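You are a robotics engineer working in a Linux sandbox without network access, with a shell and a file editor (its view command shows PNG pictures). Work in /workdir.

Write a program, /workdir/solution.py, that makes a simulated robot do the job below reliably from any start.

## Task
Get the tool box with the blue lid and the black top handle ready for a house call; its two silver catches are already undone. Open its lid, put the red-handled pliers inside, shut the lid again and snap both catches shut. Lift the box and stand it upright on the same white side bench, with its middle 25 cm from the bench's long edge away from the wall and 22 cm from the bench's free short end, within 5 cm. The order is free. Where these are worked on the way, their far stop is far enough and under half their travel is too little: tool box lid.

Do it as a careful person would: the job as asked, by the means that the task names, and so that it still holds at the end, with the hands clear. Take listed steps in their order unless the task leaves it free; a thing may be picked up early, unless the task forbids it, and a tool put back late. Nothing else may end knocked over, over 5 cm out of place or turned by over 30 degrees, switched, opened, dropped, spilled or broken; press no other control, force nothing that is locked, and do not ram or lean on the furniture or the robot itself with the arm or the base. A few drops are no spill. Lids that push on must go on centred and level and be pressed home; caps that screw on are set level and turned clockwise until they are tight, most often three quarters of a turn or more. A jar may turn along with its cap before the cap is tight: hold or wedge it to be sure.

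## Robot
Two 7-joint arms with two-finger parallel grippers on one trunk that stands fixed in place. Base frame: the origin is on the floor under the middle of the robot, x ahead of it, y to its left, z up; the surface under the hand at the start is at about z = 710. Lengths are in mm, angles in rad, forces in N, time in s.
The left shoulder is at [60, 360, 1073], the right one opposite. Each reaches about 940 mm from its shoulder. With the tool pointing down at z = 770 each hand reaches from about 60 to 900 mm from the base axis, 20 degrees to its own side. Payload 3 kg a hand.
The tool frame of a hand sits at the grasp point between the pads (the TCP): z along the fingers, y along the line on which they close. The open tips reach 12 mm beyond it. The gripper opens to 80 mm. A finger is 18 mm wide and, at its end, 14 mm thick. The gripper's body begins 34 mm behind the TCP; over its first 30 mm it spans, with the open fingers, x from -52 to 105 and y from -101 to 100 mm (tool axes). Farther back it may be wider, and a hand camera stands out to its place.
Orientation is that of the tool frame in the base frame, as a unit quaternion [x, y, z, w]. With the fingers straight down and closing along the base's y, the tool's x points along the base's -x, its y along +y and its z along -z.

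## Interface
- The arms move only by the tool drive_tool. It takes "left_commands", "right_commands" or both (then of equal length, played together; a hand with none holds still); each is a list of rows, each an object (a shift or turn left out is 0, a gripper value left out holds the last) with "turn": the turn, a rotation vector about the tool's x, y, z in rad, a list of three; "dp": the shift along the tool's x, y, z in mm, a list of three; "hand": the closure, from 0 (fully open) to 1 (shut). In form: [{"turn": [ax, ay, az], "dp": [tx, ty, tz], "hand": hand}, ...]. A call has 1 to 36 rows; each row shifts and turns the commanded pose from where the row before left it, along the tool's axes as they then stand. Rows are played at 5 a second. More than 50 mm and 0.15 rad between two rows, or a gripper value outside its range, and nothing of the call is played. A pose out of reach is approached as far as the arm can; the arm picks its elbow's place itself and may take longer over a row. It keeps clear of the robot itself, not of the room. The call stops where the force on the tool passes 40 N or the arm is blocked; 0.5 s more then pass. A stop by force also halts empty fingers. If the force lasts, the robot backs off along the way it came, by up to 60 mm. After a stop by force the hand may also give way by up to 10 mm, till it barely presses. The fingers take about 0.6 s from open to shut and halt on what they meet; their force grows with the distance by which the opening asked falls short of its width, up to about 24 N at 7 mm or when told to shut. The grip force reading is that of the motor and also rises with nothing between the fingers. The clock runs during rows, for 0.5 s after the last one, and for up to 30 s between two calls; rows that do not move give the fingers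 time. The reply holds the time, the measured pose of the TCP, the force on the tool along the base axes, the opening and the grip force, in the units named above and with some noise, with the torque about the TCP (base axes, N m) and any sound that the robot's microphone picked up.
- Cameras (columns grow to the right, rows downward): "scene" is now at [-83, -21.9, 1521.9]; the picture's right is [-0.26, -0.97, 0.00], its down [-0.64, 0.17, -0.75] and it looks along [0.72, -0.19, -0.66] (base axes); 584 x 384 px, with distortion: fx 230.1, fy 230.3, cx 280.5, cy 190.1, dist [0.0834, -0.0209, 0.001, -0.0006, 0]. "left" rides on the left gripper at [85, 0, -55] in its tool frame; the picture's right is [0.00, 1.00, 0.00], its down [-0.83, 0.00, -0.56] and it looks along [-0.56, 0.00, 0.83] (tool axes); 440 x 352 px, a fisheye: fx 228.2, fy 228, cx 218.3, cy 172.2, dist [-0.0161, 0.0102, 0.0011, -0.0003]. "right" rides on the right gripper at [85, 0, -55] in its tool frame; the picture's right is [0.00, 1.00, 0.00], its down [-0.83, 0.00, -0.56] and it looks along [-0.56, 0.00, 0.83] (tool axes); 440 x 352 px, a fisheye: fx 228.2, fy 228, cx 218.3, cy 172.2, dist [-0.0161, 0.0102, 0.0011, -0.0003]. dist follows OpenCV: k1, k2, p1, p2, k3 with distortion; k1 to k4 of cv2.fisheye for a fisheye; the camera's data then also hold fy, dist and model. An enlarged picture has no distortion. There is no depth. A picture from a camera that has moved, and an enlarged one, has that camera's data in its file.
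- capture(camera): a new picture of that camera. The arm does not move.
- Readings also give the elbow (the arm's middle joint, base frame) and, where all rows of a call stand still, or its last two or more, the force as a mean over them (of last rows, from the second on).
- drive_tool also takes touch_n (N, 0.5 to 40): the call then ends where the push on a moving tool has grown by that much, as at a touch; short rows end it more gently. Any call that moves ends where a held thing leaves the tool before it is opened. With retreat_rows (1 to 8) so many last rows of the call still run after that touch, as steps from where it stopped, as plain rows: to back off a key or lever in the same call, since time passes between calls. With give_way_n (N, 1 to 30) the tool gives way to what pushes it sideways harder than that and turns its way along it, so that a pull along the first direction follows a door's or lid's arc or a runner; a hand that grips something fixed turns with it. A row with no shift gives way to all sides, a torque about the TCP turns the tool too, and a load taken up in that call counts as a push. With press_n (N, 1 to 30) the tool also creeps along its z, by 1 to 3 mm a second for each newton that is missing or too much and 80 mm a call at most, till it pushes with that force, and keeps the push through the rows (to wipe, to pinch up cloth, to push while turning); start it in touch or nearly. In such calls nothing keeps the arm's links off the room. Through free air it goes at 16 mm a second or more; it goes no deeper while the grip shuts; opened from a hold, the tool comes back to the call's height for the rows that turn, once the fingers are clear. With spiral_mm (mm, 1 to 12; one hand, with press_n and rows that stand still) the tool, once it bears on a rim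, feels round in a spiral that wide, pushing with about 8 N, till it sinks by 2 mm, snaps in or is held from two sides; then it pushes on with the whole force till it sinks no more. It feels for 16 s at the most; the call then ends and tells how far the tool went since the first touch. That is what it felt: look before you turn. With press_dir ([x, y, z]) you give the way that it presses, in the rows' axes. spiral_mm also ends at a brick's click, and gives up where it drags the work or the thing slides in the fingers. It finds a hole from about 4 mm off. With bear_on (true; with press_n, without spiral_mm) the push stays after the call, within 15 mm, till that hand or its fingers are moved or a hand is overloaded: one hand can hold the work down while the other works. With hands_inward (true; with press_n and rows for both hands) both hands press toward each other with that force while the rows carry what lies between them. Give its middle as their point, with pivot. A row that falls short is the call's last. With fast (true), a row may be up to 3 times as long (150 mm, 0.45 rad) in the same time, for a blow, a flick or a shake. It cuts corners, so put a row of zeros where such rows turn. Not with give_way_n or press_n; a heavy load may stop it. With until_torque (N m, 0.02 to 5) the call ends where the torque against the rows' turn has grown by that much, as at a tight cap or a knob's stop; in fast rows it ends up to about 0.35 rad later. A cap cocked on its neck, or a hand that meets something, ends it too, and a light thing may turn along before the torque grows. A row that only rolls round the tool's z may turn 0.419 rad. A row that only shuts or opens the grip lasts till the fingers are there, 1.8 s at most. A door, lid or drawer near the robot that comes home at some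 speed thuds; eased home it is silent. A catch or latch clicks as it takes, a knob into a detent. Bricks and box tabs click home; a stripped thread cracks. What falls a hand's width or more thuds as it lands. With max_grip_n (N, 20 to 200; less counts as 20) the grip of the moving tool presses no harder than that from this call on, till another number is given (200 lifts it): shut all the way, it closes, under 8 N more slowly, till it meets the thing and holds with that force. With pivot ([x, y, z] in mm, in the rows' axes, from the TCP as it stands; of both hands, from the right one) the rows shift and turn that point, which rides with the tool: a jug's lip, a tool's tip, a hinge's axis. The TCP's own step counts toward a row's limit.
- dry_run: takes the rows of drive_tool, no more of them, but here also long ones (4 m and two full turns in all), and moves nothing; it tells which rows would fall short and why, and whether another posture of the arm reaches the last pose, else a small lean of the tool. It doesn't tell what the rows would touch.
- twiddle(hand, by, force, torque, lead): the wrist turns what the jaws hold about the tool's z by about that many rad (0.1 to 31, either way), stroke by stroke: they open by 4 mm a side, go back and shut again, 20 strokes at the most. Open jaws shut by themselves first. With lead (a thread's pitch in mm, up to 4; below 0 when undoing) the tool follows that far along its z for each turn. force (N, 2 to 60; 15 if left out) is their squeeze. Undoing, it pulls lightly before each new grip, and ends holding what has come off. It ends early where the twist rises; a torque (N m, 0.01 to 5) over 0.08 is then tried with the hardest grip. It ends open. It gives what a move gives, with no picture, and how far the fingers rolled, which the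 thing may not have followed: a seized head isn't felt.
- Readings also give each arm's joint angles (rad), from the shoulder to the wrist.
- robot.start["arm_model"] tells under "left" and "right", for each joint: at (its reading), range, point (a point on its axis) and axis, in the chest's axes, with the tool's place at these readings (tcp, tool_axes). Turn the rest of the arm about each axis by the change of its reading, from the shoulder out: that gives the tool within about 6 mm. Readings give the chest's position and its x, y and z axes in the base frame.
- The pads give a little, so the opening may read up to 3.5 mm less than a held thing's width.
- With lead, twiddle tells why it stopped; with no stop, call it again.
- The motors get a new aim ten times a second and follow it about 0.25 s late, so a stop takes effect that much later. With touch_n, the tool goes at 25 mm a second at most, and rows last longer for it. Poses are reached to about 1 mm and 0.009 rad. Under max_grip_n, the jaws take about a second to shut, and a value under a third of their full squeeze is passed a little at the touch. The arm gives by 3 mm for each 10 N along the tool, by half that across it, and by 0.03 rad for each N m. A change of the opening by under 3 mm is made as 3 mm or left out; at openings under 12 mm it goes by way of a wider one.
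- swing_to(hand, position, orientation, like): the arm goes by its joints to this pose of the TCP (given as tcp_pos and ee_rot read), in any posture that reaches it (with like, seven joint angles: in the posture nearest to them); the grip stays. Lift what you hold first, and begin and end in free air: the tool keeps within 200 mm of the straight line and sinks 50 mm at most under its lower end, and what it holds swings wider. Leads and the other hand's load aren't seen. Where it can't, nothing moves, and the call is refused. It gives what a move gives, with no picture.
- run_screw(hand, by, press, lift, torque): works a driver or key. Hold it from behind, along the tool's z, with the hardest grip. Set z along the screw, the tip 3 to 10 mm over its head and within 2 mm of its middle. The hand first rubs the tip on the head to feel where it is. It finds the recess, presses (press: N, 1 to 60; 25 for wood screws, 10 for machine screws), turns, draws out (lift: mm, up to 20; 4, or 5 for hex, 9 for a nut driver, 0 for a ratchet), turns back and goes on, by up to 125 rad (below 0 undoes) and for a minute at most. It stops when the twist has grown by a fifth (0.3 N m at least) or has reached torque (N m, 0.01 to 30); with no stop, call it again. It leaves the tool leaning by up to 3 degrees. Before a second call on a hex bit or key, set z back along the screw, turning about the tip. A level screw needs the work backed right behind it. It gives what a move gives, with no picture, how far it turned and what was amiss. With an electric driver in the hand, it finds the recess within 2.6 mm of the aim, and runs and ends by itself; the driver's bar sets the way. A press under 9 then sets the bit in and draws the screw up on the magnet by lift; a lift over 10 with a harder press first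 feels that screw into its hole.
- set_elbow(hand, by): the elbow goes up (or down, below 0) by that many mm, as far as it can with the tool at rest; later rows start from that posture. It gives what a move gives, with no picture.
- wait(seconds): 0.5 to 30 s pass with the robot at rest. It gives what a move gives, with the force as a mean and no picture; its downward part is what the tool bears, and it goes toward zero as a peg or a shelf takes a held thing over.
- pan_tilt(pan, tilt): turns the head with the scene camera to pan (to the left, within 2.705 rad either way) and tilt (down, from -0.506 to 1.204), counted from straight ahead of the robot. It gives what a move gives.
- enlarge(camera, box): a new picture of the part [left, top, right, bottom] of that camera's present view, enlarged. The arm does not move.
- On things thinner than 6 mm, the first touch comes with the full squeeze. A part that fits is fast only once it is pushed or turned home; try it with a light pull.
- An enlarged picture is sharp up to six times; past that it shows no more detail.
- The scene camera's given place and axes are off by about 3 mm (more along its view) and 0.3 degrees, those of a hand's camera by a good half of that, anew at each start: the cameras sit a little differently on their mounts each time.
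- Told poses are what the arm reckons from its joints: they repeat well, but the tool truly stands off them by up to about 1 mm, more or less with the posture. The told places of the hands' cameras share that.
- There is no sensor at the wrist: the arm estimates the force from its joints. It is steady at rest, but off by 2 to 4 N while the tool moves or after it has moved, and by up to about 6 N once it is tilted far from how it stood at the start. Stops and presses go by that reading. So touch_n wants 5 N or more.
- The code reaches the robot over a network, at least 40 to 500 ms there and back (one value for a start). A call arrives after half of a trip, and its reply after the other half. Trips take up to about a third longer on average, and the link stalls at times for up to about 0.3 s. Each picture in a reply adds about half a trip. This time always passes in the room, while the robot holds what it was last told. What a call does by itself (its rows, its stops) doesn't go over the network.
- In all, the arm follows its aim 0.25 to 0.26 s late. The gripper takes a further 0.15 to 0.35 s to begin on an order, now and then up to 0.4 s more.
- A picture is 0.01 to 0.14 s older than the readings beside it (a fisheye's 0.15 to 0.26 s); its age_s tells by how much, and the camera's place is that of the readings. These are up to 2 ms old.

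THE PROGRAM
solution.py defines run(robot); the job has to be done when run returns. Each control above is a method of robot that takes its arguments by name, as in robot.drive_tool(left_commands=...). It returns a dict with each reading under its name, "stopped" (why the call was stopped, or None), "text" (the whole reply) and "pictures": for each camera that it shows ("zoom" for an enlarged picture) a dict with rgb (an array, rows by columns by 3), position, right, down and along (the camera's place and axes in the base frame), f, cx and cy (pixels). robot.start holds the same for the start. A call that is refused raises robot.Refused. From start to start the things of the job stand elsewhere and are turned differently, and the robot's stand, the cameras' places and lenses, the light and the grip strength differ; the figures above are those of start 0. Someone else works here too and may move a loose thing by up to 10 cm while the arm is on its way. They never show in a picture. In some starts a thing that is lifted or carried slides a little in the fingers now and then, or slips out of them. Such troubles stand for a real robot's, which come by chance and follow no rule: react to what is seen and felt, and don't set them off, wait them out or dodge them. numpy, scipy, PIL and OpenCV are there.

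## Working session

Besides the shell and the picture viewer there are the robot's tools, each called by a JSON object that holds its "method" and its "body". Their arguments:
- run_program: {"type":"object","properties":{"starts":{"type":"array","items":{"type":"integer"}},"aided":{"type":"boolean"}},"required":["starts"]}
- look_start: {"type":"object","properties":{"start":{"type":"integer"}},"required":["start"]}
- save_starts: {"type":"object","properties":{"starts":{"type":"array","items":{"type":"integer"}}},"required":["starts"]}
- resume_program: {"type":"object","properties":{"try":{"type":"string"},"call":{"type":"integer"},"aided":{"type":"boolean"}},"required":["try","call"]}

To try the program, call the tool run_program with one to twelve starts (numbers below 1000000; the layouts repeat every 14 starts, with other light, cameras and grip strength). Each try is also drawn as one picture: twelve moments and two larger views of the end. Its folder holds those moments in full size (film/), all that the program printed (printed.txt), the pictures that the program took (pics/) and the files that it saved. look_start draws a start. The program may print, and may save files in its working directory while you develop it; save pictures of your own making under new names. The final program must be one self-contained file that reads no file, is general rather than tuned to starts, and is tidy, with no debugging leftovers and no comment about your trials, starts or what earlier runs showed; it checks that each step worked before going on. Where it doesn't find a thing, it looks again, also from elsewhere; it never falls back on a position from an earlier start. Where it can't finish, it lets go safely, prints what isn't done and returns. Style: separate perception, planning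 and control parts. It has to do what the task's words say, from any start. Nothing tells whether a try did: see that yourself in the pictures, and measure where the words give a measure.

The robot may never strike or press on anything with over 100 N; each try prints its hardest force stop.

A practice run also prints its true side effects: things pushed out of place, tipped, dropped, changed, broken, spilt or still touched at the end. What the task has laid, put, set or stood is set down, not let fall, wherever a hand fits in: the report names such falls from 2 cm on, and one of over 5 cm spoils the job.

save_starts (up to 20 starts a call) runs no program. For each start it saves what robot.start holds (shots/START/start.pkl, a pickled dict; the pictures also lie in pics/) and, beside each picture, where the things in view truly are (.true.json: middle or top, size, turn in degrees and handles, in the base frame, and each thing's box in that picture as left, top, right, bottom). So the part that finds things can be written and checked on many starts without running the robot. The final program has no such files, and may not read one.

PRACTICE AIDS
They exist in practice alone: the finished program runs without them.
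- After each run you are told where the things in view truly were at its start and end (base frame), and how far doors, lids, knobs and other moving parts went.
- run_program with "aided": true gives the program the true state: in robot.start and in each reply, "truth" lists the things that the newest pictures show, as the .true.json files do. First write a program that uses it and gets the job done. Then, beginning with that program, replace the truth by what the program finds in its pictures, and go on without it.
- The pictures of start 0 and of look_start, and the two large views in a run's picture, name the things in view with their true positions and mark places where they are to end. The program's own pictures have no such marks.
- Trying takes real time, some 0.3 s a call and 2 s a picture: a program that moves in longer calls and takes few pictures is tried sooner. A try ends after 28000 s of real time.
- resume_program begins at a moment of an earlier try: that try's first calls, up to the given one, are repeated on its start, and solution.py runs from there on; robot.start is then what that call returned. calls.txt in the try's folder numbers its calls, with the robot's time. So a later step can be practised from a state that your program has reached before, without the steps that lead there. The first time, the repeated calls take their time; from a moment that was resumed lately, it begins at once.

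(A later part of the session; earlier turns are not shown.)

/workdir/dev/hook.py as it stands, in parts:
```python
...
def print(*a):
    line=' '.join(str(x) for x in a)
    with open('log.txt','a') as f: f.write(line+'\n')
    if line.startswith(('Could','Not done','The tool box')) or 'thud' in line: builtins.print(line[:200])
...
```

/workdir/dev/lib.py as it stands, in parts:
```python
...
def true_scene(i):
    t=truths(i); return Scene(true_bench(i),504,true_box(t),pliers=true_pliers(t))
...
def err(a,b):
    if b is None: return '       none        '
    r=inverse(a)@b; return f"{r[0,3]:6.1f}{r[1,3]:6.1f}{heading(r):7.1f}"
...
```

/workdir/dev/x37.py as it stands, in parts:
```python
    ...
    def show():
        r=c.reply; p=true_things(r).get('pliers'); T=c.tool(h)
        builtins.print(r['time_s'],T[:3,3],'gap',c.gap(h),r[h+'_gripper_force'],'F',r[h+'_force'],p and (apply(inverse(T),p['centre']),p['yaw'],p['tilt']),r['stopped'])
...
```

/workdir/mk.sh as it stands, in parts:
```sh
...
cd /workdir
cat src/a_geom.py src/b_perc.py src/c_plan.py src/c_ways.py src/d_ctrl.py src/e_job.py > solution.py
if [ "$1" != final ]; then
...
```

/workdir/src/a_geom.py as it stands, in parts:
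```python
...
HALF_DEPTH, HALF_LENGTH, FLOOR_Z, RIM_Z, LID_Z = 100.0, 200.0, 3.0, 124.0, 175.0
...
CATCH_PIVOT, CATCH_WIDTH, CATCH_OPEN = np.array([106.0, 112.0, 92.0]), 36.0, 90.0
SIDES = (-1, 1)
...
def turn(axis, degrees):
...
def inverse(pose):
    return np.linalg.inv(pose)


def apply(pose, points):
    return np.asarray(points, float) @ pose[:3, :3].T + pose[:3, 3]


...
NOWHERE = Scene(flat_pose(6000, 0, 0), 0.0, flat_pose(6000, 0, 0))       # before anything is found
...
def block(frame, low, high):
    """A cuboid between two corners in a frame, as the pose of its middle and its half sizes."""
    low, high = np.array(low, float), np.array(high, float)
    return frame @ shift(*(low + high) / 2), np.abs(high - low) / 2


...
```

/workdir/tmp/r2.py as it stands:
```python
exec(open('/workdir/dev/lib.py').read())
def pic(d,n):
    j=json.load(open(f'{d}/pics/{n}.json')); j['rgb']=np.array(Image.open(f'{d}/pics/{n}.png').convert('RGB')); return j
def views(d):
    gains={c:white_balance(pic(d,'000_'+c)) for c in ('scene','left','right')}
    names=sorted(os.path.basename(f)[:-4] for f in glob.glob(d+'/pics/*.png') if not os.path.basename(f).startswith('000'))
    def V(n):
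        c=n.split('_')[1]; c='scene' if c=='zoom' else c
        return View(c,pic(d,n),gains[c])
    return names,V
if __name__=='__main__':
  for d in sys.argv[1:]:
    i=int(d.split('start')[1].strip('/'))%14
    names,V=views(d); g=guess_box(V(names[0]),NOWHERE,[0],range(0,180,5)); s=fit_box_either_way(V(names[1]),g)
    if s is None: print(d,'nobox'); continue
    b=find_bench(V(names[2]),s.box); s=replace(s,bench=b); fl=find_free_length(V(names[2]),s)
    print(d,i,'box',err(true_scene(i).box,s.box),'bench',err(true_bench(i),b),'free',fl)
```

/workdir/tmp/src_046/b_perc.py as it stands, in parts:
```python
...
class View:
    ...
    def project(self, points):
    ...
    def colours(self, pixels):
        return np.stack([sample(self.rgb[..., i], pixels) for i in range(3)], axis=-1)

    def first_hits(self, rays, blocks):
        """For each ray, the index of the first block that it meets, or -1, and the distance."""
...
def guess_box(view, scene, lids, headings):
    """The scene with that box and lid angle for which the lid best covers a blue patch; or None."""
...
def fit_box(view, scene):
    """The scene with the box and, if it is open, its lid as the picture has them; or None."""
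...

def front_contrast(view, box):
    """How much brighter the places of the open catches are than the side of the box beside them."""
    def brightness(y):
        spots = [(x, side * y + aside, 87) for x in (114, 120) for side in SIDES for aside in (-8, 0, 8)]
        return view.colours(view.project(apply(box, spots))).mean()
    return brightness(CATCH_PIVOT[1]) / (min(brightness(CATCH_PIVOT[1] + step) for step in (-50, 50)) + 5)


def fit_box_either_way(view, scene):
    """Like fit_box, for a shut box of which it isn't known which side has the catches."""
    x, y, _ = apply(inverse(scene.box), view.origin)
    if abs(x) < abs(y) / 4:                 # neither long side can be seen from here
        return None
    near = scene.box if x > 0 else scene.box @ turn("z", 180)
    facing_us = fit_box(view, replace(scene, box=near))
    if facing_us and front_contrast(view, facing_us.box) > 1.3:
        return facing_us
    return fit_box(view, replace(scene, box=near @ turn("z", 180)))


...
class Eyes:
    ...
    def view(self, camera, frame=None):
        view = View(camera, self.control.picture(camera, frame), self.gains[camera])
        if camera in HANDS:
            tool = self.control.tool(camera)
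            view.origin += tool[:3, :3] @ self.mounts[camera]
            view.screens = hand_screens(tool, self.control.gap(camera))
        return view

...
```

```bash
cd /workdir && cat src/c_plan.py src/c_ways.py
```

```text
# ------------------------------------------------------------------------------------------------
# Planning: the arms and the room
# ------------------------------------------------------------------------------------------------
class Arm:
    """Kinematics and bulk of one arm. All methods take many postures at once."""

    def __init__(self, model, chest):
        self.rest = np.array(model["at"])
        self.low, self.high = np.array(model["range"]).T
        self.points = np.array(model["point"]) + chest
        self.axes = np.array(model["axis"])
        self.axes /= np.linalg.norm(self.axes, axis=1, keepdims=True)
        self.skew = np.array([np.cross(np.eye(3), axis) for axis in self.axes])
        self.tool = shift(*np.array(model["tcp"]) + chest)
        self.tool[:3, :3] = Rotation.from_matrix(np.array(model["tool_axes"]).T).as_matrix()

    def forward(self, q):
        """The tool's pose, and a point and the axis of each joint."""
        change = (np.atleast_2d(q) - self.rest)[..., None, None]
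        spins = np.eye(3) + np.sin(change) * self.skew + (1 - np.cos(change)) * (self.skew @ self.skew)
        count = len(spins)
        link = np.tile(np.eye(4), (count, 1, 1))
        points, axes = np.empty((count, 7, 3)), np.empty((count, 7, 3))
        for i in range(7):
            points[:, i] = link[:, :3, :3] @ self.points[i] + link[:, :3, 3]
            axes[:, i] = link[:, :3, :3] @ self.axes[i]
            link[:, :3, :3] = link[:, :3, :3] @ spins[:, i]
            link[:, :3, 3] = points[:, i] - link[:, :3, :3] @ self.points[i]
        return link @ self.tool, points, axes

    def solve(self, q, pose, rounds):
        """Moves postures to a pose by the least joint motion, as the robot does; tells which arrive."""
        lever = 200.0
        for _ in range(rounds + 1):
            tool, points, axes = self.forward(q)
            spin = Rotation.from_matrix(pose[:3, :3] @ tool[:, :3, :3].transpose(0, 2, 1)).as_rotvec()
            error = np.hstack([pose[:3, 3] - tool[:, :3, 3], lever * spin])
            arrived = np.linalg.norm(error, axis=1) < 1.5
            if arrived.all():
                break
            columns = np.dstack([np.cross(axes, tool[:, None, :3, 3] - points), lever * axes])
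            normal = columns.transpose(0, 2, 1) @ columns + 20 * np.eye(6)
            step = (columns @ np.linalg.solve(normal, error[..., None]))[..., 0]
            step *= np.minimum(1, 0.4 / (np.abs(step).max(axis=1, keepdims=True) + 1e-9))
            q = np.clip(q + step, self.low, self.high)
        return q, arrived

    def slack(self, q):
        """How far, in rad, postures are from a joint's stop, a straight or folded elbow and a singular wrist."""
        stops = np.minimum(q - self.low, self.high - q).min(axis=-1)
        elbow, wrist = q[..., 3], q[..., 5]
        return np.min([stops, elbow - 0.6, 2.95 - elbow, np.abs(wrist) + 0.2], axis=0)

    def spheres(self, q):
        """Centres and radii of spheres that cover the arm and the hand's body, without the fingers."""
        tool, points, axes = self.forward(q)
        shoulder, bend, elbow, wrist, flange = (points[:, i] for i in (1, 2, 3, 5, 6))
        back = -tool[:, :3, 2]
        forearm = axes[:, 4] * np.sign(np.sum(axes[:, 4] * (wrist - elbow), axis=1))[:, None]
        top = flange + 107 * back
        across = -np.sign(self.points[0, 1]) * axes[:, 5]
        parts = [(shoulder, 125), ((shoulder + bend) / 2, 75), (0.2 * shoulder + 0.8 * bend, 70),
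                 (elbow + 50 * axes[:, 3], 65), (elbow - 50 * axes[:, 3], 65),
                 (wrist - 300 * forearm, 68), (wrist - 220 * forearm, 62),
                 (wrist - 140 * forearm + 60 * across, 52), (wrist - 70 * forearm + 82 * across, 42),
                 (wrist + 75 * across, 56), (wrist, 56),
                 (top + 45 * back, 52), (top - 20 * back, 52), (flange + 30 * back, 56)]
        links = np.stack([centre for centre, _ in parts], axis=1)
        hand = apply_each(tool, HAND_SPHERES[:, :3])
        radii = np.r_[[radius for _, radius in parts], HAND_SPHERES[:, 3]]
        return np.concatenate([links, hand], axis=1), radii


# The hand's body and its camera in the tool's frame: x, y, z, radius.
HAND_SPHERES = np.array(
    [(0, y, -57, 24) for y in (-78, -52, -26, 0, 26, 52, 78)]
    + [(0, y, -80, 30) for y in (-72, -36, 0, 36, 72)]
    + [(x, y, -46, 12) for x in (-12, 12) for y in (-89, 89)]
    + [(-34, 0, -62, 18), (48, 0, -72, 18)]
    + [(88, y, z, 17) for y in (-8, 8) for z in (-51, -72)], float)
UPPER_ARM_SPHERES = 9                       # those that may lie near the arm's own base


def gap_to_blocks(points, blocks):
    """The signed distance from points to the nearest block."""
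    nearest = np.full(points.shape[:-1], np.inf)
    for pose, half in blocks:
        outside = np.abs((points - pose[:3, 3]) @ pose[:3, :3]) - half
        gap = np.linalg.norm(np.maximum(outside, 0), axis=-1) + np.minimum(outside.max(axis=-1), 0)
        nearest = np.minimum(nearest, gap)
    return nearest


def room_blocks(scene):
    """The bench, the wall, the space over the clutter, and the robot's trunk."""
    far = 2500
    return [block(scene.bench, (0, 0, -BENCH_Z), (far, BENCH_DEPTH, 0)),
            block(scene.bench, (-far, BENCH_DEPTH, -BENCH_Z), (far, far, far)),
            block(scene.bench, (scene.free_length, -far, -BENCH_Z), (far, far, far)),
            block(np.eye(4), (-200, -480, 0), (170, 480, 745)),
            block(np.eye(4), (-250, -110, 0), (-10, 110, 1620))]


def box_blocks(scene):
    """The tool box; with its lid open it is hollow."""
    blocks = [part for _, part in box_parts(scene)]
    if scene.lid < 75:
        return blocks
    x, y = HALF_DEPTH, HALF_LENGTH
    for side in SIDES:
        blocks += [block(scene.box, (side * x, -y, 0), (side * (x - 3), y, RIM_Z)),
                   block(scene.box, (-x, side * y, 0), (x, side * (y - 3), RIM_Z))]
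    return blocks[1:]


NEUTRAL_POSTURE = np.array([0.2, 0.2, 0.0, 1.9, 0.0, 1.0, -0.4])
JOINT_LEAP = 0.7                            # rad in one short step of the tool: the wrist is singular
# Margins to the joints' stops, to the room, to the box and to a leap of the joints.
LEAST_MARGINS, AMPLE_MARGINS = (0.06, 12, 2, 0), (0.45, 70, 15, 0.45)
EASY_COST, HARD_COST, RANK_COST = 0.5, 4.0, 0.03


@dataclass
class Plan:
    """A way for one tool, with the postures that the arm takes along it."""
    hand: str
    option: object
    postures: np.ndarray
    cost: float


class Planner:
    """Finds postures and ways that keep the arms within reach and clear of everything."""

    def __init__(self, start):
        chest = np.array(start["chest position"])
        self.arms = {hand: Arm(start["arm_model"][hand], chest) for hand in HANDS}
        self.random = np.random.default_rng(0)
        self.parked = {}
        for hand, arm in self.arms.items():
            place = arm.points[0] + (270, 90 * np.sign(arm.points[0, 1]), 130)
            q = self.postures_at(hand, shift(*place) @ turn("y", 180))
            self.parked[hand] = q[np.abs(q - NEUTRAL_POSTURE).sum(axis=1).argmin()]

    def gaps(self, hand, q, scene, other):
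        """For each posture, the least gap to the room and the robot, and that to the box."""
        arm = self.arms[hand]
        centres, radii = arm.spheres(q)
        room = gap_to_blocks(centres[:, 1:], room_blocks(scene)) - radii[1:]
        column = block(shift(*arm.points[0]), (-80, -80, -340), (80, 80, 70))
        own = gap_to_blocks(centres[:, UPPER_ARM_SPHERES:], [column]) - radii[UPPER_ARM_SPHERES:]
        links = len(radii) - len(HAND_SPHERES) - 1
        room[:, links:] += 15
        wide = np.minimum(room.min(axis=1), own.min(axis=1) - 20)
        if other is not None:
            others, other_radii = self.arms[other_hand(hand)].spheres(other)
            between = np.linalg.norm(centres[:, :, None] - others[0], axis=-1) - radii[:, None] - other_radii
            wide = np.minimum(wide, between.min(axis=(1, 2)) - 20)
        if scene.load is not None:
            load = apply_each(arm.forward(q)[0] @ scene.load, PLIERS_BULK[:, :3])
            centres, radii = np.concatenate([centres, load], axis=1), np.r_[radii, PLIERS_BULK[:, 3]]
        near = gap_to_blocks(centres, box_blocks(scene) + room_blocks(scene)[1:3]) - radii
        return np.minimum(wide, near[:, :links + 1].min(axis=1) + 10), near.min(axis=1)

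    def postures_at(self, hand, pose):
        """Distinct postures that reach a pose, the elbow at various heights."""
        arm = self.arms[hand]
        x, y = pose[:2, 3] - arm.points[0, :2]
        aim = np.arctan2(y, x) * arm.axes[0, 2]
        seeds = np.array([(aim + swivel, 0.5, -swivel, 1.8, forearm, 0.9, roll) for swivel, forearm, roll
                          in itertools.product((-1.2, -0.6, 0, 0.6, 1.2), (-1.6, 0, 1.6), (-2.6, -0.8, 1.0))])
        q, arrived = arm.solve(seeds, pose, 25)
        q = q[arrived]
        return q[np.unique(np.round(q / 0.25), axis=0, return_index=True)[1]]

    def follow(self, hand, way, other, starts=None, option=None):
        """The best plan along a way of (pose, scene) pairs, or None."""
        arm = self.arms[hand]
        q = self.postures_at(hand, way[0][0]) if starts is None else np.atleast_2d(starts)
        trail, least = np.empty((len(q), 0, 7)), np.full((len(q), 4), np.inf)
        for (before, _), (after, scene) in zip(way[:1] + way, way):
            if not len(q):
                return None
            first, calm = trail.shape[1], np.inf
            for pose in densify([before, after], 35, 0.15)[1:]:
                moved, arrived = arm.solve(q, pose, 4)
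                calm = np.minimum(calm, arrived * (JOINT_LEAP - np.abs(moved - q).max(axis=1)))
                q = moved
                trail = np.concatenate([trail, q[:, None]], axis=1)
            part = trail[:, first:].reshape(-1, 7)
            margins = np.column_stack([arm.slack(part), *self.gaps(hand, part, scene, other)])
            least = np.minimum(least, np.column_stack([margins.reshape(len(q), -1, 3).min(axis=1), calm]))
            good = (least > LEAST_MARGINS).all(axis=1)
            q, trail, least = q[good], trail[good], least[good]
        if not len(q):
            return None
        wanting = np.maximum(0, 1 - least / AMPLE_MARGINS)
        elbow_drop = np.maximum(0, arm.points[0, 2] + 150 - arm.forward(trail[:, 0])[1][:, 3, 2])
        cost = (wanting ** 2 @ (4, 3, 3, 4) + elbow_drop / 400
                + 0.1 * np.abs(trail[:, 0] - NEUTRAL_POSTURE).sum(axis=1))
        best = np.argmin(cost)
        return Plan(hand, option, trail[best], cost[best])

    def choose(self, make_way, scene, options):
        """The best plan for either hand, while the other is parked; early options are preferred."""
        best = None
        for rank, option in enumerate(options):
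            if best and best.cost < EASY_COST + RANK_COST * rank:
                break
            way = make_way(scene, option)
            for hand in HANDS:
                plan = self.follow(hand, way, self.parked[other_hand(hand)], option=option)
                if plan:
                    plan.cost += RANK_COST * rank
                    best = plan if not best or plan.cost < best.cost else best
        return best

    def is_easy(self, make_way, scene, options):
        """Whether some option can be followed with margins to spare."""
        plans = (self.follow(hand, make_way(scene, option), self.parked[other_hand(hand)])
                 for option in options for hand in HANDS)
        return any(plan and plan.cost < HARD_COST for plan in plans)

    def is_clear(self, hand, a, b, scene, other, margin):
        """Whether the straight swing between two postures keeps clear, fingers included."""
        arm = self.arms[hand]
        q = np.linspace(a, b, 2 + int(np.abs(b - a).max() / 0.04))
        wide, near = self.gaps(hand, q, scene, other)
        tips = apply_each(arm.forward(q)[0], [(0, -45, 0), (0, 45, 0)])
        fingers = gap_to_blocks(tips, room_blocks(scene) + box_blocks(scene)).min(axis=1) - 15
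        gap = np.minimum(wide, np.minimum(near, fingers))
        return gap.min() >= min(margin, gap[0] - 1, gap[-1] - 1)

    def swing(self, hand, a, b, scene, other):
        """Postures to swing through on the way from a to b, or None."""
        arm = self.arms[hand]
        for margin in (45, 25):
            if self.is_clear(hand, a, b, scene, other, margin):
                return [b]
            for spread in np.linspace(0.2, 1.0, 150):
                middle = a + (b - a) * self.random.uniform(0.2, 0.8, 7) + self.random.normal(0, spread / 2, 7)
                if (arm.slack(middle) > 0.1
                        and min(gap[0] for gap in self.gaps(hand, middle, scene, other)) > margin + 30
                        and self.is_clear(hand, a, middle, scene, other, margin)
                        and self.is_clear(hand, middle, b, scene, other, margin)):
                    return [middle, b]
        return None


def other_hand(hand):
    return HANDS[hand == HANDS[0]]



# ------------------------------------------------------------------------------------------------
# Planning: the tool's ways
#
# A way is a list of (pose, scene): the place to look from, the grasp, the poses with the jaws shut,
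# and the place to draw back to. Each kind has a list of options for the planner to choose from.
# ------------------------------------------------------------------------------------------------
def facing(pitch):
    """The tool pointing at the box's front and down by pitch, with the jaws level, camera below."""
    return turn("y", 90 - pitch) @ turn("x", 180)


def pinch(box, point, pitch, roll, corner=-1):
    """A pinch on a point of the box with one corner of the pads, about which the part can turn."""
    return box @ shift(*point) @ facing(pitch) @ shift(-6 * corner, 0, 3 - TIP) @ turn("z", roll)


def with_ends(held, look_from, draw_back):
    """The way that comes to the first of the poses along the tool, and leaves the last one so."""
    (first, before), (last, after) = held[0], held[-1]
    return [(first @ shift(z=-look_from), replace(before, load=None)), *held,
            (last @ shift(z=-draw_back), replace(after, load=None))]


def spaced(begin, end, step):
    return np.linspace(begin, end, 1 + max(1, int(np.ceil(abs(end - begin) / step))))


# ---- The lid, held by the two ends of its tab
LID_OPTIONS = [(pitches, roll, look_from) for look_from in (150, 90) for roll in (0, 180)
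               for pitches in ((55, 80), (45, 65), (25, 60), (45, 45), (25, 45), (25, 30))]
LID_STAYS = 90.0                            # from here on the lid stays open by itself
WALL_MARGIN = 10.0


def lid_way(scenes, option):
    (shut, wide), roll, look_from = option
    held = [(pinch(scene.box, apply(lid_pose(scene.lid), TAB - (1, 0, 1.5)),
                   shut + (wide - shut) * scene.lid / LID_OPEN, roll, -1 if shut > 30 else 1), scene)
            for scene in scenes]
    return with_ends(held, look_from, 70)


def opening_way(scene, option):
    return lid_way([replace(scene, lid=angle) for angle in spaced(scene.lid, LID_OPEN - 1, 8)], option)


def shutting_way(scene, option):
    return lid_way([replace(scene, lid=angle) for angle in (*spaced(scene.lid, 4, 8), 0.0)], option)


PULL_OPTIONS = [(pitch, swivel, roll) for pitch in (3, 12) for swivel in (0, -20, 20) for roll in (90, -90)]


def pulling_way(length, scene, option):
    """Draws the box forward with its tab held by the faces, a little high so as not to bear down on it."""
    pitch, swivel, roll = option
    grip = (shift(HALF_DEPTH + 2 + abs(swivel) / 7 + pitch / 5, 0, TAB[2] + 2) @ facing(pitch) @ turn("x", swivel)
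            @ turn("z", roll) @ shift(z=-TIP))
    boxes = [scene.box @ shift(pull) for pull in spaced(0, length, 30)]
    return with_ends([(box @ grip, replace(scene, box=box)) for box in boxes], 90, 70)


def with_lid_open(planner, scene):
    """The scene with the lid open, the box being drawn forward as far as lid and hand need for it."""
    for pull in range(0, 160, 10):
        opened = replace(scene, box=scene.box @ shift(pull), lid=LID_OPEN)
        points = np.vstack([corners(part) for _, part in box_parts(opened)])
        room = (scene.free_length, BENCH_DEPTH) - apply(inverse(scene.bench), points)[:, :2].max(axis=0)
        if room.min() > WALL_MARGIN and planner.is_easy(shutting_way, opened, LID_OPTIONS):
            return opened
    raise Failed("there is no room for the lid to open")


# ---- The catches: swung up by their sides, then squeezed home against the lid's top
SWING_OPTIONS = [(pitch, roll, look_from) for look_from in (130, 80) for roll in (0, 180) for pitch in (50, 40, 62)]
SQUEEZE_OPTIONS = [(pitch, swivel, roll) for swivel in (0, -20, 20, -35, 35) for pitch in (33, 26)
                   for roll in (90, -90)]
CATCH_UP = 7.0                              # where a catch begins to resist
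THUMB_DEPTH = 9.0                           # how far the finger reaches under its thumb piece
NUDGES = ((4, 0), (5, 2), (6, 4), (7, 6))   # mm along the tool, and degrees about the finger on the lid


def swing_way(side, scene, option):
    pitch, roll, look_from = option
    held = [(pinch(scene.box, apply(catch_pose(side, angle), (6, 0, 40)), pitch, roll),
             scene.with_catch(side, angle)) for angle in spaced(scene.catch(side), CATCH_UP, 10)]
    return with_ends(held, look_from, 70)


def squeeze_way(side, scene, option):
    """One finger under the catch's thumb piece and one on the lid, so that the box feels no push.

    The nudges that follow are for a stiff catch: they add as much as the box's weight can back.
    """
    pitch, swivel, roll = option
    sine, cosine = np.sin(np.radians(pitch)), np.cos(np.radians(pitch))
    thumb = apply(catch_pose(side, CATCH_UP), (18.5, 0, 41))
    rise = LID_Z - thumb[2]
    on_lid = thumb + (-(THUMB_DEPTH + rise * sine) / cosine, 0, rise)
    across = np.array([-sine, 0, cosine])
    middle = on_lid - across * ((on_lid - thumb) @ across / 2 - 1)
    pose = shift(*middle) @ facing(pitch) @ turn("x", swivel) @ turn("z", roll) @ shift(z=-TIP)
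    poses = [shift(*on_lid) @ turn("y", rock) @ shift(*-on_lid) @ pose @ shift(z=push)
             for push, rock in ((0, 0), *NUDGES)]
    return with_ends([(scene.box @ pose, scene) for pose in poses], 100, 70)


# ---- The pliers, held across their handles
HOLD = 24.0                                 # so far behind their middle, the hand fits into the box with them
LOW, HIGH = 20.0, RIM_Z + 100               # they are carried low, and over the rim with room to sag
STOW_OPTIONS = [(aside, about, inset) for inset in (260, 200, 150, 100) for aside in (0, -35, 35, -70, 70)
                for about in (0, 180)]


def pliers_grip(along=HOLD, roll=180, lean=0):
    """The tool's pose on the pliers; with a roll of 180 the camera is over their head."""
    return shift(along, 0, TIP + 3 + abs(lean) / 12) @ turn("y", lean) @ turn("x", 180) @ turn("z", roll)


def jaws_span(scene, along):
    """Whether the open jaws go over both handles at that place."""
    x, y, _ = handle_centres(scene.spread).T
    return 2 * (np.abs(y) + PLIERS_HANDLES[:, 3])[x < along + FINGER_WIDTH / 2].max() < FULL_GAP - 7


def room_for(scene, places, spheres):
    """The gap from spheres in the frame of a place, or of each of many, to the box, the wall and the clutter."""
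    return (gap_to_blocks(apply_each(np.array(places), spheres[:, :3]), box_blocks(scene) + room_blocks(scene)[1:3])
            - spheres[:, 3]).min(axis=-1)


def room_for_hand(scene, places):
    """The gap that is left round a hand that holds the pliers at a place, or at each of many."""
    hand = np.column_stack([apply(pliers_grip(), HAND_SPHERES[:, :3]), HAND_SPHERES[:, 3]])
    return room_for(scene, places, np.vstack([hand, PLIERS_BULK]))


def is_well_on_bench(scene, place):
    return apply(inverse(scene.bench) @ place, PLIERS_BULK[:, :3])[:, :2].min() > 30


def pliers_way(scene, places, grip, draw_back):
    """Lifts the pliers and takes them through places, the last of which is where they are laid."""
    loaded = replace(scene, load=inverse(grip))
    held = [(scene.pliers @ grip, scene), (raised(scene.pliers, LOW) @ grip, scene)]
    return with_ends(held + [(place @ grip, loaded) for place in places], 125, draw_back)


def stowed_pose(scene, aside, about):
    """The pliers lie across the box, for only so does the hand fit in."""
    return scene.box @ shift(0, aside, FLOOR_Z) @ turn("z", about)


def lifting_places(scene, target, inset):
    """Roomy places at which to lift the pliers on their way to a target, the best first.

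    They should be so far in from the bench's edges, over which the pliers could bounce if they slipped.
    """
    turning = heading(inverse(scene.pliers) @ target)
    grid = list(itertools.product(range(60, 480, 30), range(60, 600, 30), [0]))
    places = np.array([flat_pose(x, y, heading(scene.pliers) + share * turning)
                       for x, y, _ in apply(scene.bench, grid) for share in (1, 0.5, 0)])
    places = np.array([*places[room_for_hand(scene, places) > 25], scene.pliers])
    x, y, _ = apply(inverse(scene.bench), places[:, :3, 3]).T
    to_edge = np.min([x, y, scene.free_length + 80 - x], axis=0)
    to_target, to_pliers = (np.linalg.norm(places[:, :3, 3] - pose[:3, 3], axis=1) for pose in (target, scene.pliers))
    risk = np.maximum(0, inset - to_edge) + 0.2 * to_target + 0.15 * to_pliers
    return places[np.argsort(risk, kind="stable")]


def stow_way(scene, option):
    aside, about, inset = option
    target = stowed_pose(scene, aside, about)
    least = min(room_for_hand(scene, [scene.pliers, target]).min(), 15) - 1
    for place in (*lifting_places(scene, target, inset)[:60], scene.pliers):
        track = densify([raised(scene.pliers, LOW), raised(place, LOW), raised(place, HIGH),
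                         raised(target, HIGH - FLOOR_Z)], 35, 0.3)
        if room_for_hand(scene, track).min() > least:
            break
    return pliers_way(scene, track[1:] + [target], pliers_grip(), HIGH)


def are_handy(planner, opened):
    """Whether the pliers can be stowed in the opened box from where they lie."""
    return (jaws_span(opened, HOLD) and not is_in_box(opened, opened.pliers)
            and planner.is_easy(stow_way, opened, STOW_OPTIONS))


def handy_places(scene):
    """Poses for the pliers with room for the hand, where they are or elsewhere; near and roomy ones first."""
    grid = range(70, 320, 40)
    spots = [scene.pliers[:3, 3], *apply(scene.bench, list(itertools.product(grid, grid, [0])))]
    places = []
    for spot, angle in itertools.product(spots, range(-180, 180, 30)):
        place = flat_pose(*spot[:2], heading(scene.pliers) + angle)
        room, length = room_for_hand(scene, place), distance(place, scene.pliers)
        if room > 5 and (is_well_on_bench(scene, place) or length + abs(angle) < 1):
            places.append((length + 2 * abs(angle) - 8 * min(room, 35), len(places), place))
    return [place for *_, place in sorted(places)]


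def shift_way(scene, option):
    target, lean, along, roll = option
    return pliers_way(scene, [raised(target, LOW), target], pliers_grip(along, roll, lean), 125)


def shift_options(planner, opened):
    """Options for shift_way that leave the pliers where they can be stowed in the opened box."""
    places = (place for place in handy_places(opened)
              if planner.is_easy(stow_way, replace(opened, pliers=place), STOW_OPTIONS[-10:]))
    holds = [along for along in (HOLD, 38, 0, -12) if jaws_span(opened, along)][:3]
    return list(itertools.product(itertools.islice(places, 6), (0, -25, 25), holds, (180, 0)))


def drag_way(scene, option):
    """Slides the pliers out of a place too tight for the jaws, with the shut fingertips on them."""
    target, spot, angle, lean = option
    hand = turn("z", angle) @ turn("x", 180) @ turn("y", -lean) @ shift(-7 * np.sign(lean), 0, -TIP)
    return with_ends([(shift(*apply(place, spot)) @ hand, scene) for place in (scene.pliers, target)], 125, 125)


def drag_options(scene):
    """Options for drag_way that win the most room and don't scrape the pliers along anything."""
    least = min(room_for(scene, scene.pliers, PLIERS_BULK), 10) - 1
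    targets = []
    for length, angle in itertools.product((60, 100, 140, 180), range(0, 360, 30)):
        target = shift(*length * (scene.box @ turn("z", angle))[:3, 0]) @ scene.pliers
        track = densify([scene.pliers, target], 15, 1)
        if is_well_on_bench(scene, target) and room_for(scene, track, PLIERS_BULK).min() > least:
            targets.append((length / 5 - min(room_for_hand(scene, target), 40), len(targets), target))
    spots = [(PLIERS_PIVOT + 3, 0, 12), *handle_centres(scene.spread)[10::len(ALONG_HANDLE)] + (0, 0, 7)]
    angles = heading(scene.box) + np.arange(0, 360, 90)
    return list(itertools.product([target for *_, target in sorted(targets)[:3]], spots, angles, (20, -35)))


# ---- Looking down with a hand's camera
LOOK_OPTIONS = [(lean, angle) for lean in (34, 15) for angle in range(0, 360, 60)]


def looking_way(point, scene, option):
    lean, angle = option
    camera = flat_pose(*point[:2], angle) @ turn("x", 180) @ turn("y", lean - 34) @ shift(z=-420)
    return [(camera @ turn("y", 34) @ shift(-85, 0, 55), scene)]


# ---- The box, carried by its handle
CARRY_OPTIONS = [(squared, tilt, roll) for tilt in (0, 12, -12, 25, -25) for squared in (True, False)
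                 for roll in (90, -90)]
CARRY_HEIGHT = 35.0
PLIERS_SHARE = 0.2                          # of the packed box's weight


def goal_pose(scene, squared):
    angle = heading(inverse(scene.bench) @ scene.box)
    return scene.bench @ shift(*GOAL) @ turn("z", 90 * round(angle / 90) if squared else angle)


def carry_way(aside, scene, option):
    """aside tells where the pliers lie in the box, so that the handle is taken over the balance."""
    squared, tilt, roll = option
    grip = shift(0, PLIERS_SHARE * aside, BAR_Z - 2) @ turn("x", 180 + tilt) @ turn("z", roll)
    goal = goal_pose(scene, squared)
    boxes = densify([scene.box, raised(scene.box, CARRY_HEIGHT)], 20, 0.1)[:-1]
    boxes += densify([raised(scene.box, CARRY_HEIGHT), raised(goal, CARRY_HEIGHT)], 25, 0.1) + [goal]
    return with_ends([(box @ grip, replace(scene, box=box)) for box in boxes], 110, 90)
```

```bash
cd /workdir && cat runs/046_start221/printed.txt | head -30; ls runs/046_start221/pics | head -20; cat > tmp/r5.py <<'E'
exec(open('/workdir/tmp/r2.py').read().split("if __name__")[0])
for d in sys.argv[1:]:
    i=int(d.split('start')[1].strip('/'))%14
    try:
        names,V=views(d); g=guess_box(V(names[0]),NOWHERE,[0],range(0,180,5)); v=V(names[1])
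    except Exception as e: print(d,'skip'); continue
    if g is None or 'zoom' not in names[1]: print(d,'noguess',names[:2]); continue
    x,y,_=apply(inverse(g.box),v.origin); near=g.box if x>0 else g.box@turn('z',180)
    T=true_scene(i).box
    out=[]
    for b in (near,near@turn('z',180)):
        f=fit_box(v,replace(g,box=b))
        out.append(err(T,f and f.box)+(f' c {front_contrast(v,f.box):.2f}' if f else ' '*7))
    print(f'{d:22s} L{i:2d} eye {abs(x):5.0f} {y:5.0f}',*out,sep=' | ')
E
python3 tmp/r5.py runs/046_start221 runs/043* runs/046*
```

```text
Could not open the lid: there is no room for the lid to open
Could not open the lid: there is no room for the lid to open
Could not open the lid: there is no room for the lid to open
Could not open the lid: there is no room for the lid to open
Could not open the lid: there is no room for the lid to open
Could not open the lid: there is no room for the lid to open
Could not open the lid: there is no room for the lid to open
Could not open the lid: there is no room for the lid to open
Could not open the lid: there is no room for the lid to open
Could not open the lid: there is no room for the lid to open
Could not open the lid: there is no room for the lid to open
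Could not open the lid: there is no room for the lid to open
Not done: find the pliers, open the lid, put the pliers in, shut the lid, snap the left catch, snap the right catch, carry the box to its place
000_left.json
000_left.png
000_right.json
000_right.png
000_scene.json
000_scene.png
007_scene.json
007_scene.png
008_zoom.json
008_zoom.png
011_scene.json
011_scene.png
014_scene.json
014_scene.png
015_zoom.json
015_zoom.png
018_scene.json
018_scene.png
019_zoom.json
019_zoom.png
runs/046_start221      L11 eye   832   527 |    2.1  -1.7    0.3 c 1.28 |    2.4  -1.7 -179.7 c 1.20
runs/043_start210      L 0 eye   484   606 |   -3.3  -6.6    0.2 c 2.25 |   -3.4  -6.7 -179.8 c 1.16
runs/043_start211      L 1 eye   710   579 |   -0.4   2.1    0.3 c 1.72 |   -0.4   2.0 -179.7 c 1.55
runs/043_start212      L 2 eye   642   474 |   -3.6   1.5    0.2 c 1.84 |   -3.5   1.4 -179.8 c 1.04
runs/043_start213      L 3 eye   701   499 |    2.1  -1.0    0.2 c 1.93 |    2.1  -1.0 -179.8 c 1.16
runs/043_start214      L 4 eye   739   364 |   -1.2  -0.3   -0.1 c 1.79 |   -1.0  -0.4  180.0 c 0.97
runs/043_start215      L 5 eye   522   607 |   -2.6  -1.4   -0.1 c 2.04 |   -2.4  -1.4  179.9 c 1.15
runs/043_start216      L 6 eye   589   585 |    2.8   0.3    0.5 c 1.89 |    2.8   0.4 -179.4 c 1.14
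runs/046_start217      L 7 eye   617   560 |    0.7   1.1   -0.1 c 1.93 |    0.8   1.1  179.9 c 0.97
runs/046_start218      L 8 eye   757   544 |   -2.5  -4.5    0.1 c 1.68 |   -2.5  -4.5 -179.9 c 1.73
runs/046_start219      L 9 eye   391   739 |    0.8   0.2   -0.0 c 1.95 |    1.1   0.4 -180.0 c 1.03
runs/046_start220      L10 eye   744   536 |   -4.5   0.3    0.2 c 1.69 |   -4.5   0.3 -179.8 c 1.52
runs/046_start221      L11 eye   832   527 |    2.1  -1.7    0.3 c 1.28 |    2.4  -1.7 -179.7 c 1.20
runs/046_start222      L12 eye   776   462 |   -4.2  -1.8    0.4 c 1.72 |   -4.2  -1.7 -179.6 c 1.16
runs/046_start223      L13 eye   581   627 |    6.1   7.8    0.2 c 1.44 |    6.6   7.6 -179.8 c 1.16
runs/046_start227      L 3 eye   703   513 |   -1.2  -5.2   -0.0 c 1.91 |   -1.1  -5.2  180.0 c 1.17
runs/046_start230      L 6 eye   586   584 |    1.2   2.4    0.1 c 1.87 |    1.3   2.4 -179.8 c 1.08
runs/046_start236      L12 eye   775   461 |    2.1  -2.1    0.2 c 1.80 |    2.1  -2.1 -179.8 c 1.23
```

```bash
cd /workdir && python3 - <<'E'
exec(open('/workdir/tmp/r2.py').read().split("if __name__")[0])
ims=[]
for d in ['046_start221','046_start223','046_start218','043_start210']:
    names,V=views('runs/'+d); v=V(names[1]); ims.append(v.rgb.clip(0,255).astype(np.uint8))
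show(ims,2)
E
```

```text
(no output)
```

View /workdir/tmp/v.png

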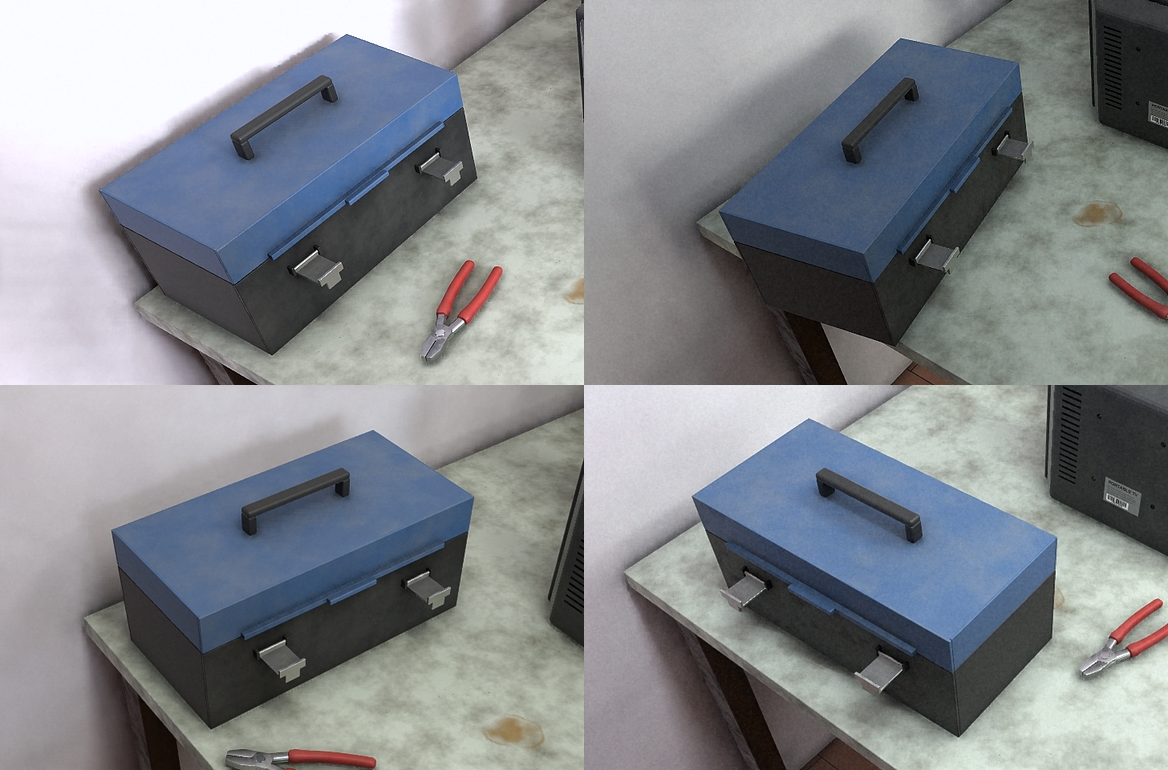

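```bash
cd /workdir && cat > tmp/r6.py <<'E'
exec(open('/workdir/tmp/r2.py').read().split("if __name__")[0])
def brightest(view, box, y):
    spots = apply(box, list(itertools.product(range(104, 150, 2), y + np.arange(-16, 17, 4), [87])))
    body = block(box, (-HALF_DEPTH, 10 - HALF_LENGTH, 15), (HALF_DEPTH, HALF_LENGTH - 10, RIM_Z))
    spots = spots[view.first_hits(spots - view.origin, [body])[0] == 0]
    return np.percentile(view.colours(view.project(spots)).mean(axis=1), 92) if len(spots) else 0
R=[]
for d in sys.argv[1:]:
    i=int(d.split('start')[1].strip('/'))%14
    try:
        names,V=views(d); g=guess_box(V(names[0]),NOWHERE,[0],range(0,180,5)); v=V(names[1])
    except Exception as e: continue
    if g is None or 'zoom' not in names[1]: continue
    x,y,_=apply(inverse(g.box),v.origin); near=g.box if x>0 else g.box@turn('z',180)
    f=fit_box(v,replace(g,box=near))
    if not f: print(d,'nofit'); continue
    b=[brightest(v,f.box,y) for y in (-112,112,-56,0,56)]
    print(f'{d:22s} L{i:2d}',np.round(b), f'{(b[0]+b[1])/(b[2]+b[4]+10):.2f}  plain {b[3]*2/(b[2]+b[4]+10):.2f}')
E
python3 tmp/r6.py runs/04[0-6]* runs/03* 2>&1 | awk '{print}' | sort -k1,1 | tail -90
```

```text
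runs/030_start3        L 3 [105. 106.  36.  37.  36.] 2.58  plain 0.89
runs/030_start4        L 4 [131. 153.  65.  72.  71.] 1.95  plain 0.98
runs/031_start0        L 0 [105. 110.  45.  45.  44.] 2.16  plain 0.90
runs/031_start1        L 1 [118. 111.  47.  47.  46.] 2.24  plain 0.92
runs/031_start2        L 2 [127. 129.  59.  63.  63.] 1.93  plain 0.96
runs/031_start5        L 5 [92. 99. 46. 42. 40.] 2.00  plain 0.88
runs/033_start6        L 6 [120. 110.  41.  43.  43.] 2.46  plain 0.91
runs/033_start7        L 7 [104. 103.  37.  37.  37.] 2.46  plain 0.87
runs/033_start8        L 8 [115. 104.  46.  45.  43.] 2.21  plain 0.91
runs/034_start1        L 1 [118. 111.  47.  47.  46.] 2.24  plain 0.92
runs/034_start10       L10 [133. 131.  60.  62.  60.] 2.03  plain 0.96
runs/034_start11       L11 [143. 146.  62.  64.  63.] 2.14  plain 0.95
runs/034_start12       L12 [124. 130.  43.  45.  48.] 2.50  plain 0.89
runs/034_start13       L13 [114. 107.  69.  70.  70.] 1.49  plain 0.95
runs/034_start3        L 3 [105. 106.  36.  37.  36.] 2.57  plain 0.89
runs/034_start9        L 9 [112. 117.  52.  54.  56.] 1.94  plain 0.92
runs/035_start10       L10 [133. 131.  60.  62.  60.] 2.03  plain 0.96
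runs/036_start114      L 2 [105. 112.  43.  46.  45.] 2.23  plain 0.94
runs/036_start115      L 3 [127. 126.  43.  44.  43.] 2.62  plain 0.92
runs/036_start116      L 4 [131. 140.  51.  55.  54.] 2.37  plain 0.97
runs/036_start117      L 5 [86. 91. 38. 35. 34.] 2.15  plain 0.85
runs/036_start118      L 6 [127. 131.  46.  48.  48.] 2.46  plain 0.91
runs/036_start119      L 7 [129. 119.  44.  43.  44.] 2.55  plain 0.89
runs/036_start12       L12 [124. 130.  43.  45.  48.] 2.50  plain 0.89
runs/036_start8        L 8 [115. 104.  46.  45.  43.] 2.21  plain 0.91
runs/038_start0        L 0 [89. 99. 30. 31. 30.] 2.69  plain 0.89
runs/038_start1        L 1 [61. 78. 84. 88. 83.] 0.79  plain 0.99
runs/038_start5        L 5 [108. 136.  36.  39.  38.] 2.89  plain 0.92
runs/039_start120      L 8 [133. 118.  50.  50.  48.] 2.34  plain 0.93
runs/039_start121      L 9 [113. 121.  49.  52.  53.] 2.08  plain 0.93
runs/039_start122      L10 [143. 142.  68.  73.  71.] 1.91  plain 0.98
runs/039_start123      L11 [114. 119.  53.  55.  54.] 2.00  plain 0.95
runs/039_start124      L12 [128. 131.  42.  44.  47.] 2.60  plain 0.89
runs/039_start125      L13 [126. 115.  63.  63.  62.] 1.78  plain 0.94
runs/039_start126      L 0 [ 99. 102.  43.  41.  40.] 2.16  plain 0.89
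runs/039_start127      L 1 [128. 124.  55.  55.  54.] 2.12  plain 0.93
runs/039_start128      L 2 [163. 161.  61.  64.  62.] 2.42  plain 0.95
runs/039_start129      L 3 [124. 128.  43.  43.  43.] 2.63  plain 0.91
runs/039_start130      L 4 [144. 146.  53.  59.  57.] 2.40  plain 0.97
runs/039_start131      L 5 [96. 98. 49. 42. 41.] 1.95  plain 0.84
runs/040_start121      L 9 [114. 122.  50.  53.  53.] 2.08  plain 0.93
runs/040_start124      L12 [128. 131.  42.  44.  47.] 2.60  plain 0.89
runs/040_start126      L 0 [ 99. 102.  43.  41.  40.] 2.16  plain 0.89
runs/040_start128      L 2 [163. 161.  61.  64.  63.] 2.42  plain 0.95
runs/040_start130      L 4 [144. 146.  53.  59.  57.] 2.41  plain 0.97
runs/040_start131      L 5 [96. 98. 49. 42. 41.] 1.95  plain 0.84
runs/041_start121      L 9 [114. 122.  50.  53.  53.] 2.08  plain 0.93
runs/041_start124      L12 [128. 131.  42.  44.  47.] 2.60  plain 0.89
runs/041_start126      L 0 [ 99. 102.  43.  41.  40.] 2.16  plain 0.89
runs/041_start128      L 2 [164. 160.  61.  64.  63.] 2.42  plain 0.95
runs/041_start130      L 4 [144. 146.  53.  59.  57.] 2.41  plain 0.97
runs/041_start131      L 5 [96. 98. 49. 42. 41.] 1.95  plain 0.84
runs/042_start124      L12 [128. 131.  42.  44.  47.] 2.60  plain 0.89
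runs/042_start126      L 0 [ 99. 102.  43.  41.  40.] 2.16  plain 0.89
runs/042_start128      L 2 [163. 161.  61.  64.  63.] 2.42  plain 0.95
runs/042_start130      L 4 [144. 146.  53.  59.  57.] 2.41  plain 0.97
runs/042_start131      L 5 [96. 98. 49. 42. 41.] 1.95  plain 0.84
runs/043_start210      L 0 [120. 129.  49.  49.  48.] 2.33  plain 0.91
runs/043_start211      L 1 [139. 147.  54.  54.  53.] 2.46  plain 0.93
runs/043_start212      L 2 [142. 141.  51.  53.  51.] 2.53  plain 0.94
runs/043_start213      L 3 [134. 140.  47.  47.  47.] 2.64  plain 0.92
runs/043_start214      L 4 [155. 145.  53.  55.  53.] 2.57  plain 0.94
runs/043_start215      L 5 [ 94. 110.  46.  42.  41.] 2.11  plain 0.86
runs/043_start216      L 6 [103. 110.  42.  43.  43.] 2.25  plain 0.92
runs/046_start217      L 7 [120. 124.  43.  43.  44.] 2.50  plain 0.89
runs/046_start218      L 8 [135. 131.  52.  53.  51.] 2.36  plain 0.94
runs/046_start219      L 9 [100. 102.  43.  44.  46.] 2.06  plain 0.90
runs/046_start220      L10 [102.  97.  37.  38.  37.] 2.37  plain 0.90
runs/046_start221      L11 [132. 146.  69.  74.  72.] 1.84  plain 0.98
runs/046_start222      L12 [110. 117.  38.  39.  42.] 2.53  plain 0.88
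runs/046_start223      L13 [99. 89. 50. 51. 50.] 1.71  plain 0.93
runs/046_start227      L 3 [122. 120.  42.  43.  42.] 2.56  plain 0.92
runs/046_start230      L 6 [101. 107.  42.  44.  44.] 2.18  plain 0.92
runs/046_start236      L12 [100. 105.  34.  35.  39.] 2.50  plain 0.86
```

```bash
cd /workdir && python3 - <<'E'
p='src/b_perc.py'; s=open(p).read()
a=s.index('def front_contrast'); b=s.index('def fit_box_either_way')
s=s[:a]+'''def shows_catches(view, box):
    """Whether the box's dark front has something bright before it where the open catches would be."""
    def brightest(y):
        spots = apply(box, list(itertools.product(range(104, 150, 2), y + np.arange(-16, 17, 4), [87])))
        body = block(box, (-HALF_DEPTH, 10 - HALF_LENGTH, 15), (HALF_DEPTH, HALF_LENGTH - 10, RIM_Z))
        before_body = view.first_hits(spots - view.origin, [body])[0] == 0
        return np.percentile(np.r_[0, view.colours(view.project(spots[before_body])).mean(axis=1)], 92)

    catches, between = (sum(brightest(side * y) for side in SIDES) for y in (CATCH_PIVOT[1], CATCH_PIVOT[1] / 2))
    return catches > 1.15 * (between + 10)


'''+s[b:]
s=s.replace("if facing_us and front_contrast(view, facing_us.box) > 1.3:","if facing_us and shows_catches(view, facing_us.box):")
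open(p,'w').write(s)
E
python3 tmp/r2.py runs/046* runs/043* runs/034_start13; cat tmp/t10.py
```

```text
runs/046_start217 7 box    0.7   1.1   -0.1 bench    1.0  -1.8   -0.1 free 516.0
runs/046_start218 8 box   -2.5  -4.5    0.1 bench   -4.4   2.2   -0.2 free 507.0
runs/046_start219 9 box    0.8   0.2   -0.0 bench   -2.5  -1.4   -0.6 free 510.0
runs/046_start220 10 box   -4.5   0.3    0.2 bench   -0.2   5.5   -0.3 free 510.0
runs/046_start221 11 box    2.1  -1.7    0.3 bench    0.2  -2.9   -0.0 free 513.0
runs/046_start222 12 box   -4.2  -1.8    0.4 bench    6.9   1.9    0.1 free 510.0
runs/046_start223 13 box    6.1   7.8    0.2 bench    5.7  -1.6   -0.6 free 510.0
runs/046_start227 3 box   -1.2  -5.2   -0.0 bench    2.3   3.2    0.1 free 513.0
runs/046_start230 6 box    1.2   2.4    0.1 bench   -4.5  -3.4   -0.4 free 513.0
runs/046_start236 12 box    2.1  -2.1    0.2 bench   -1.7   1.9   -0.2 free 516.0
runs/043_start210 0 box   -3.3  -6.6    0.2 bench    7.6   2.9    0.7 free 516.0
runs/043_start211 1 box   -0.4   2.1    0.3 bench    4.5   1.8   -0.3 free 507.0
runs/043_start212 2 box   -3.6   1.5    0.2 bench    2.5   4.2    0.1 free 510.0
runs/043_start213 3 box    2.1  -1.0    0.2 bench   -0.5   2.4   -0.5 free 516.0
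runs/043_start214 4 box   -1.2  -0.3   -0.1 bench    0.8   0.5    0.2 free 510.0
runs/043_start215 5 box   -2.6  -1.4   -0.1 bench    2.9   4.1   -0.2 free 510.0
runs/043_start216 6 box    2.8   0.3    0.5 bench   -1.0  -5.0    0.3 free 513.0
runs/034_start13 13 box    2.7   3.1   -0.1 bench    4.2  -4.4   -0.2 free 510.0
exec(open('/workdir/dev/lib.py').read())
P=Planner(start(0)); rng=np.random.default_rng(int(sys.argv[1])); N=int(sys.argv[2])
def f(p): return 'NONE' if p is None else f"{p.hand[0]}{p.cost:.1f}{str([np.round(o).tolist() for o in p.option if not isinstance(o,np.ndarray)]).replace(' ','')}"
for i in [int(a) for a in sys.argv[3:]]:
    s=true_scene(i); o=with_lid_open(P,s)
    if distance(s.box,o.box)>1: o=replace(o,box=o.box@shift(6))
    first=not are_handy(P,o)
    base=o.pliers
    if first:
        p=P.choose(shift_way,s,shift_options(P,o)); shifted=p.option[0]
    n=0
    while n<N:
        early=first and rng.random()<.6
        stage=s if early else o
        base=s.pliers if early or not first else shifted
        a=rng.uniform(0,360); r=rng.uniform(30,100)
        pl=shift(*r*turn('z',a)[:3,0])@base@turn('z',rng.uniform(-60,60))
        if room_for(stage,pl,PLIERS_BULK)<2 or is_in_box(stage,pl) or apply(inverse(s.bench),pl[:3,3])[:2].min()<40: continue
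        n+=1; t0=time.time(); sp=rng.choice([0,14,26,26]); out=[]
        c=replace(stage,pliers=pl,spread=sp)
        for k in range(5):
            oo=replace(o,pliers=c.pliers,spread=c.spread)
            if are_handy(P,oo): out.append('handy'); break
            so=shift_options(P,oo)
            p=P.choose(shift_way,c,so)
            if p: out.append('shift '+f(p)+f' {distance(p.option[0],c.pliers):.0f}mm {heading(inverse(c.pliers)@p.option[0]):.0f}deg room {room_for_hand(oo,p.option[0]):.0f}'); break
            p=P.choose(drag_way,c,drag_options(c)); out.append(f'({len(so)}) drag '+f(p)+(f' {distance(p.option[0],c.pliers):.0f}' if p else ''))
            if not p: break
            c=replace(c,pliers=p.option[0])
        print(i,'shut' if early else 'open',apply(inverse(stage.box),pl[:3,3])[:2],f'{heading(inverse(s.box)@pl):.0f} sp {sp} gap {room_for(stage,pl,PLIERS_BULK):.0f}',out,f'{time.time()-t0:.0f}s',flush=True)
```

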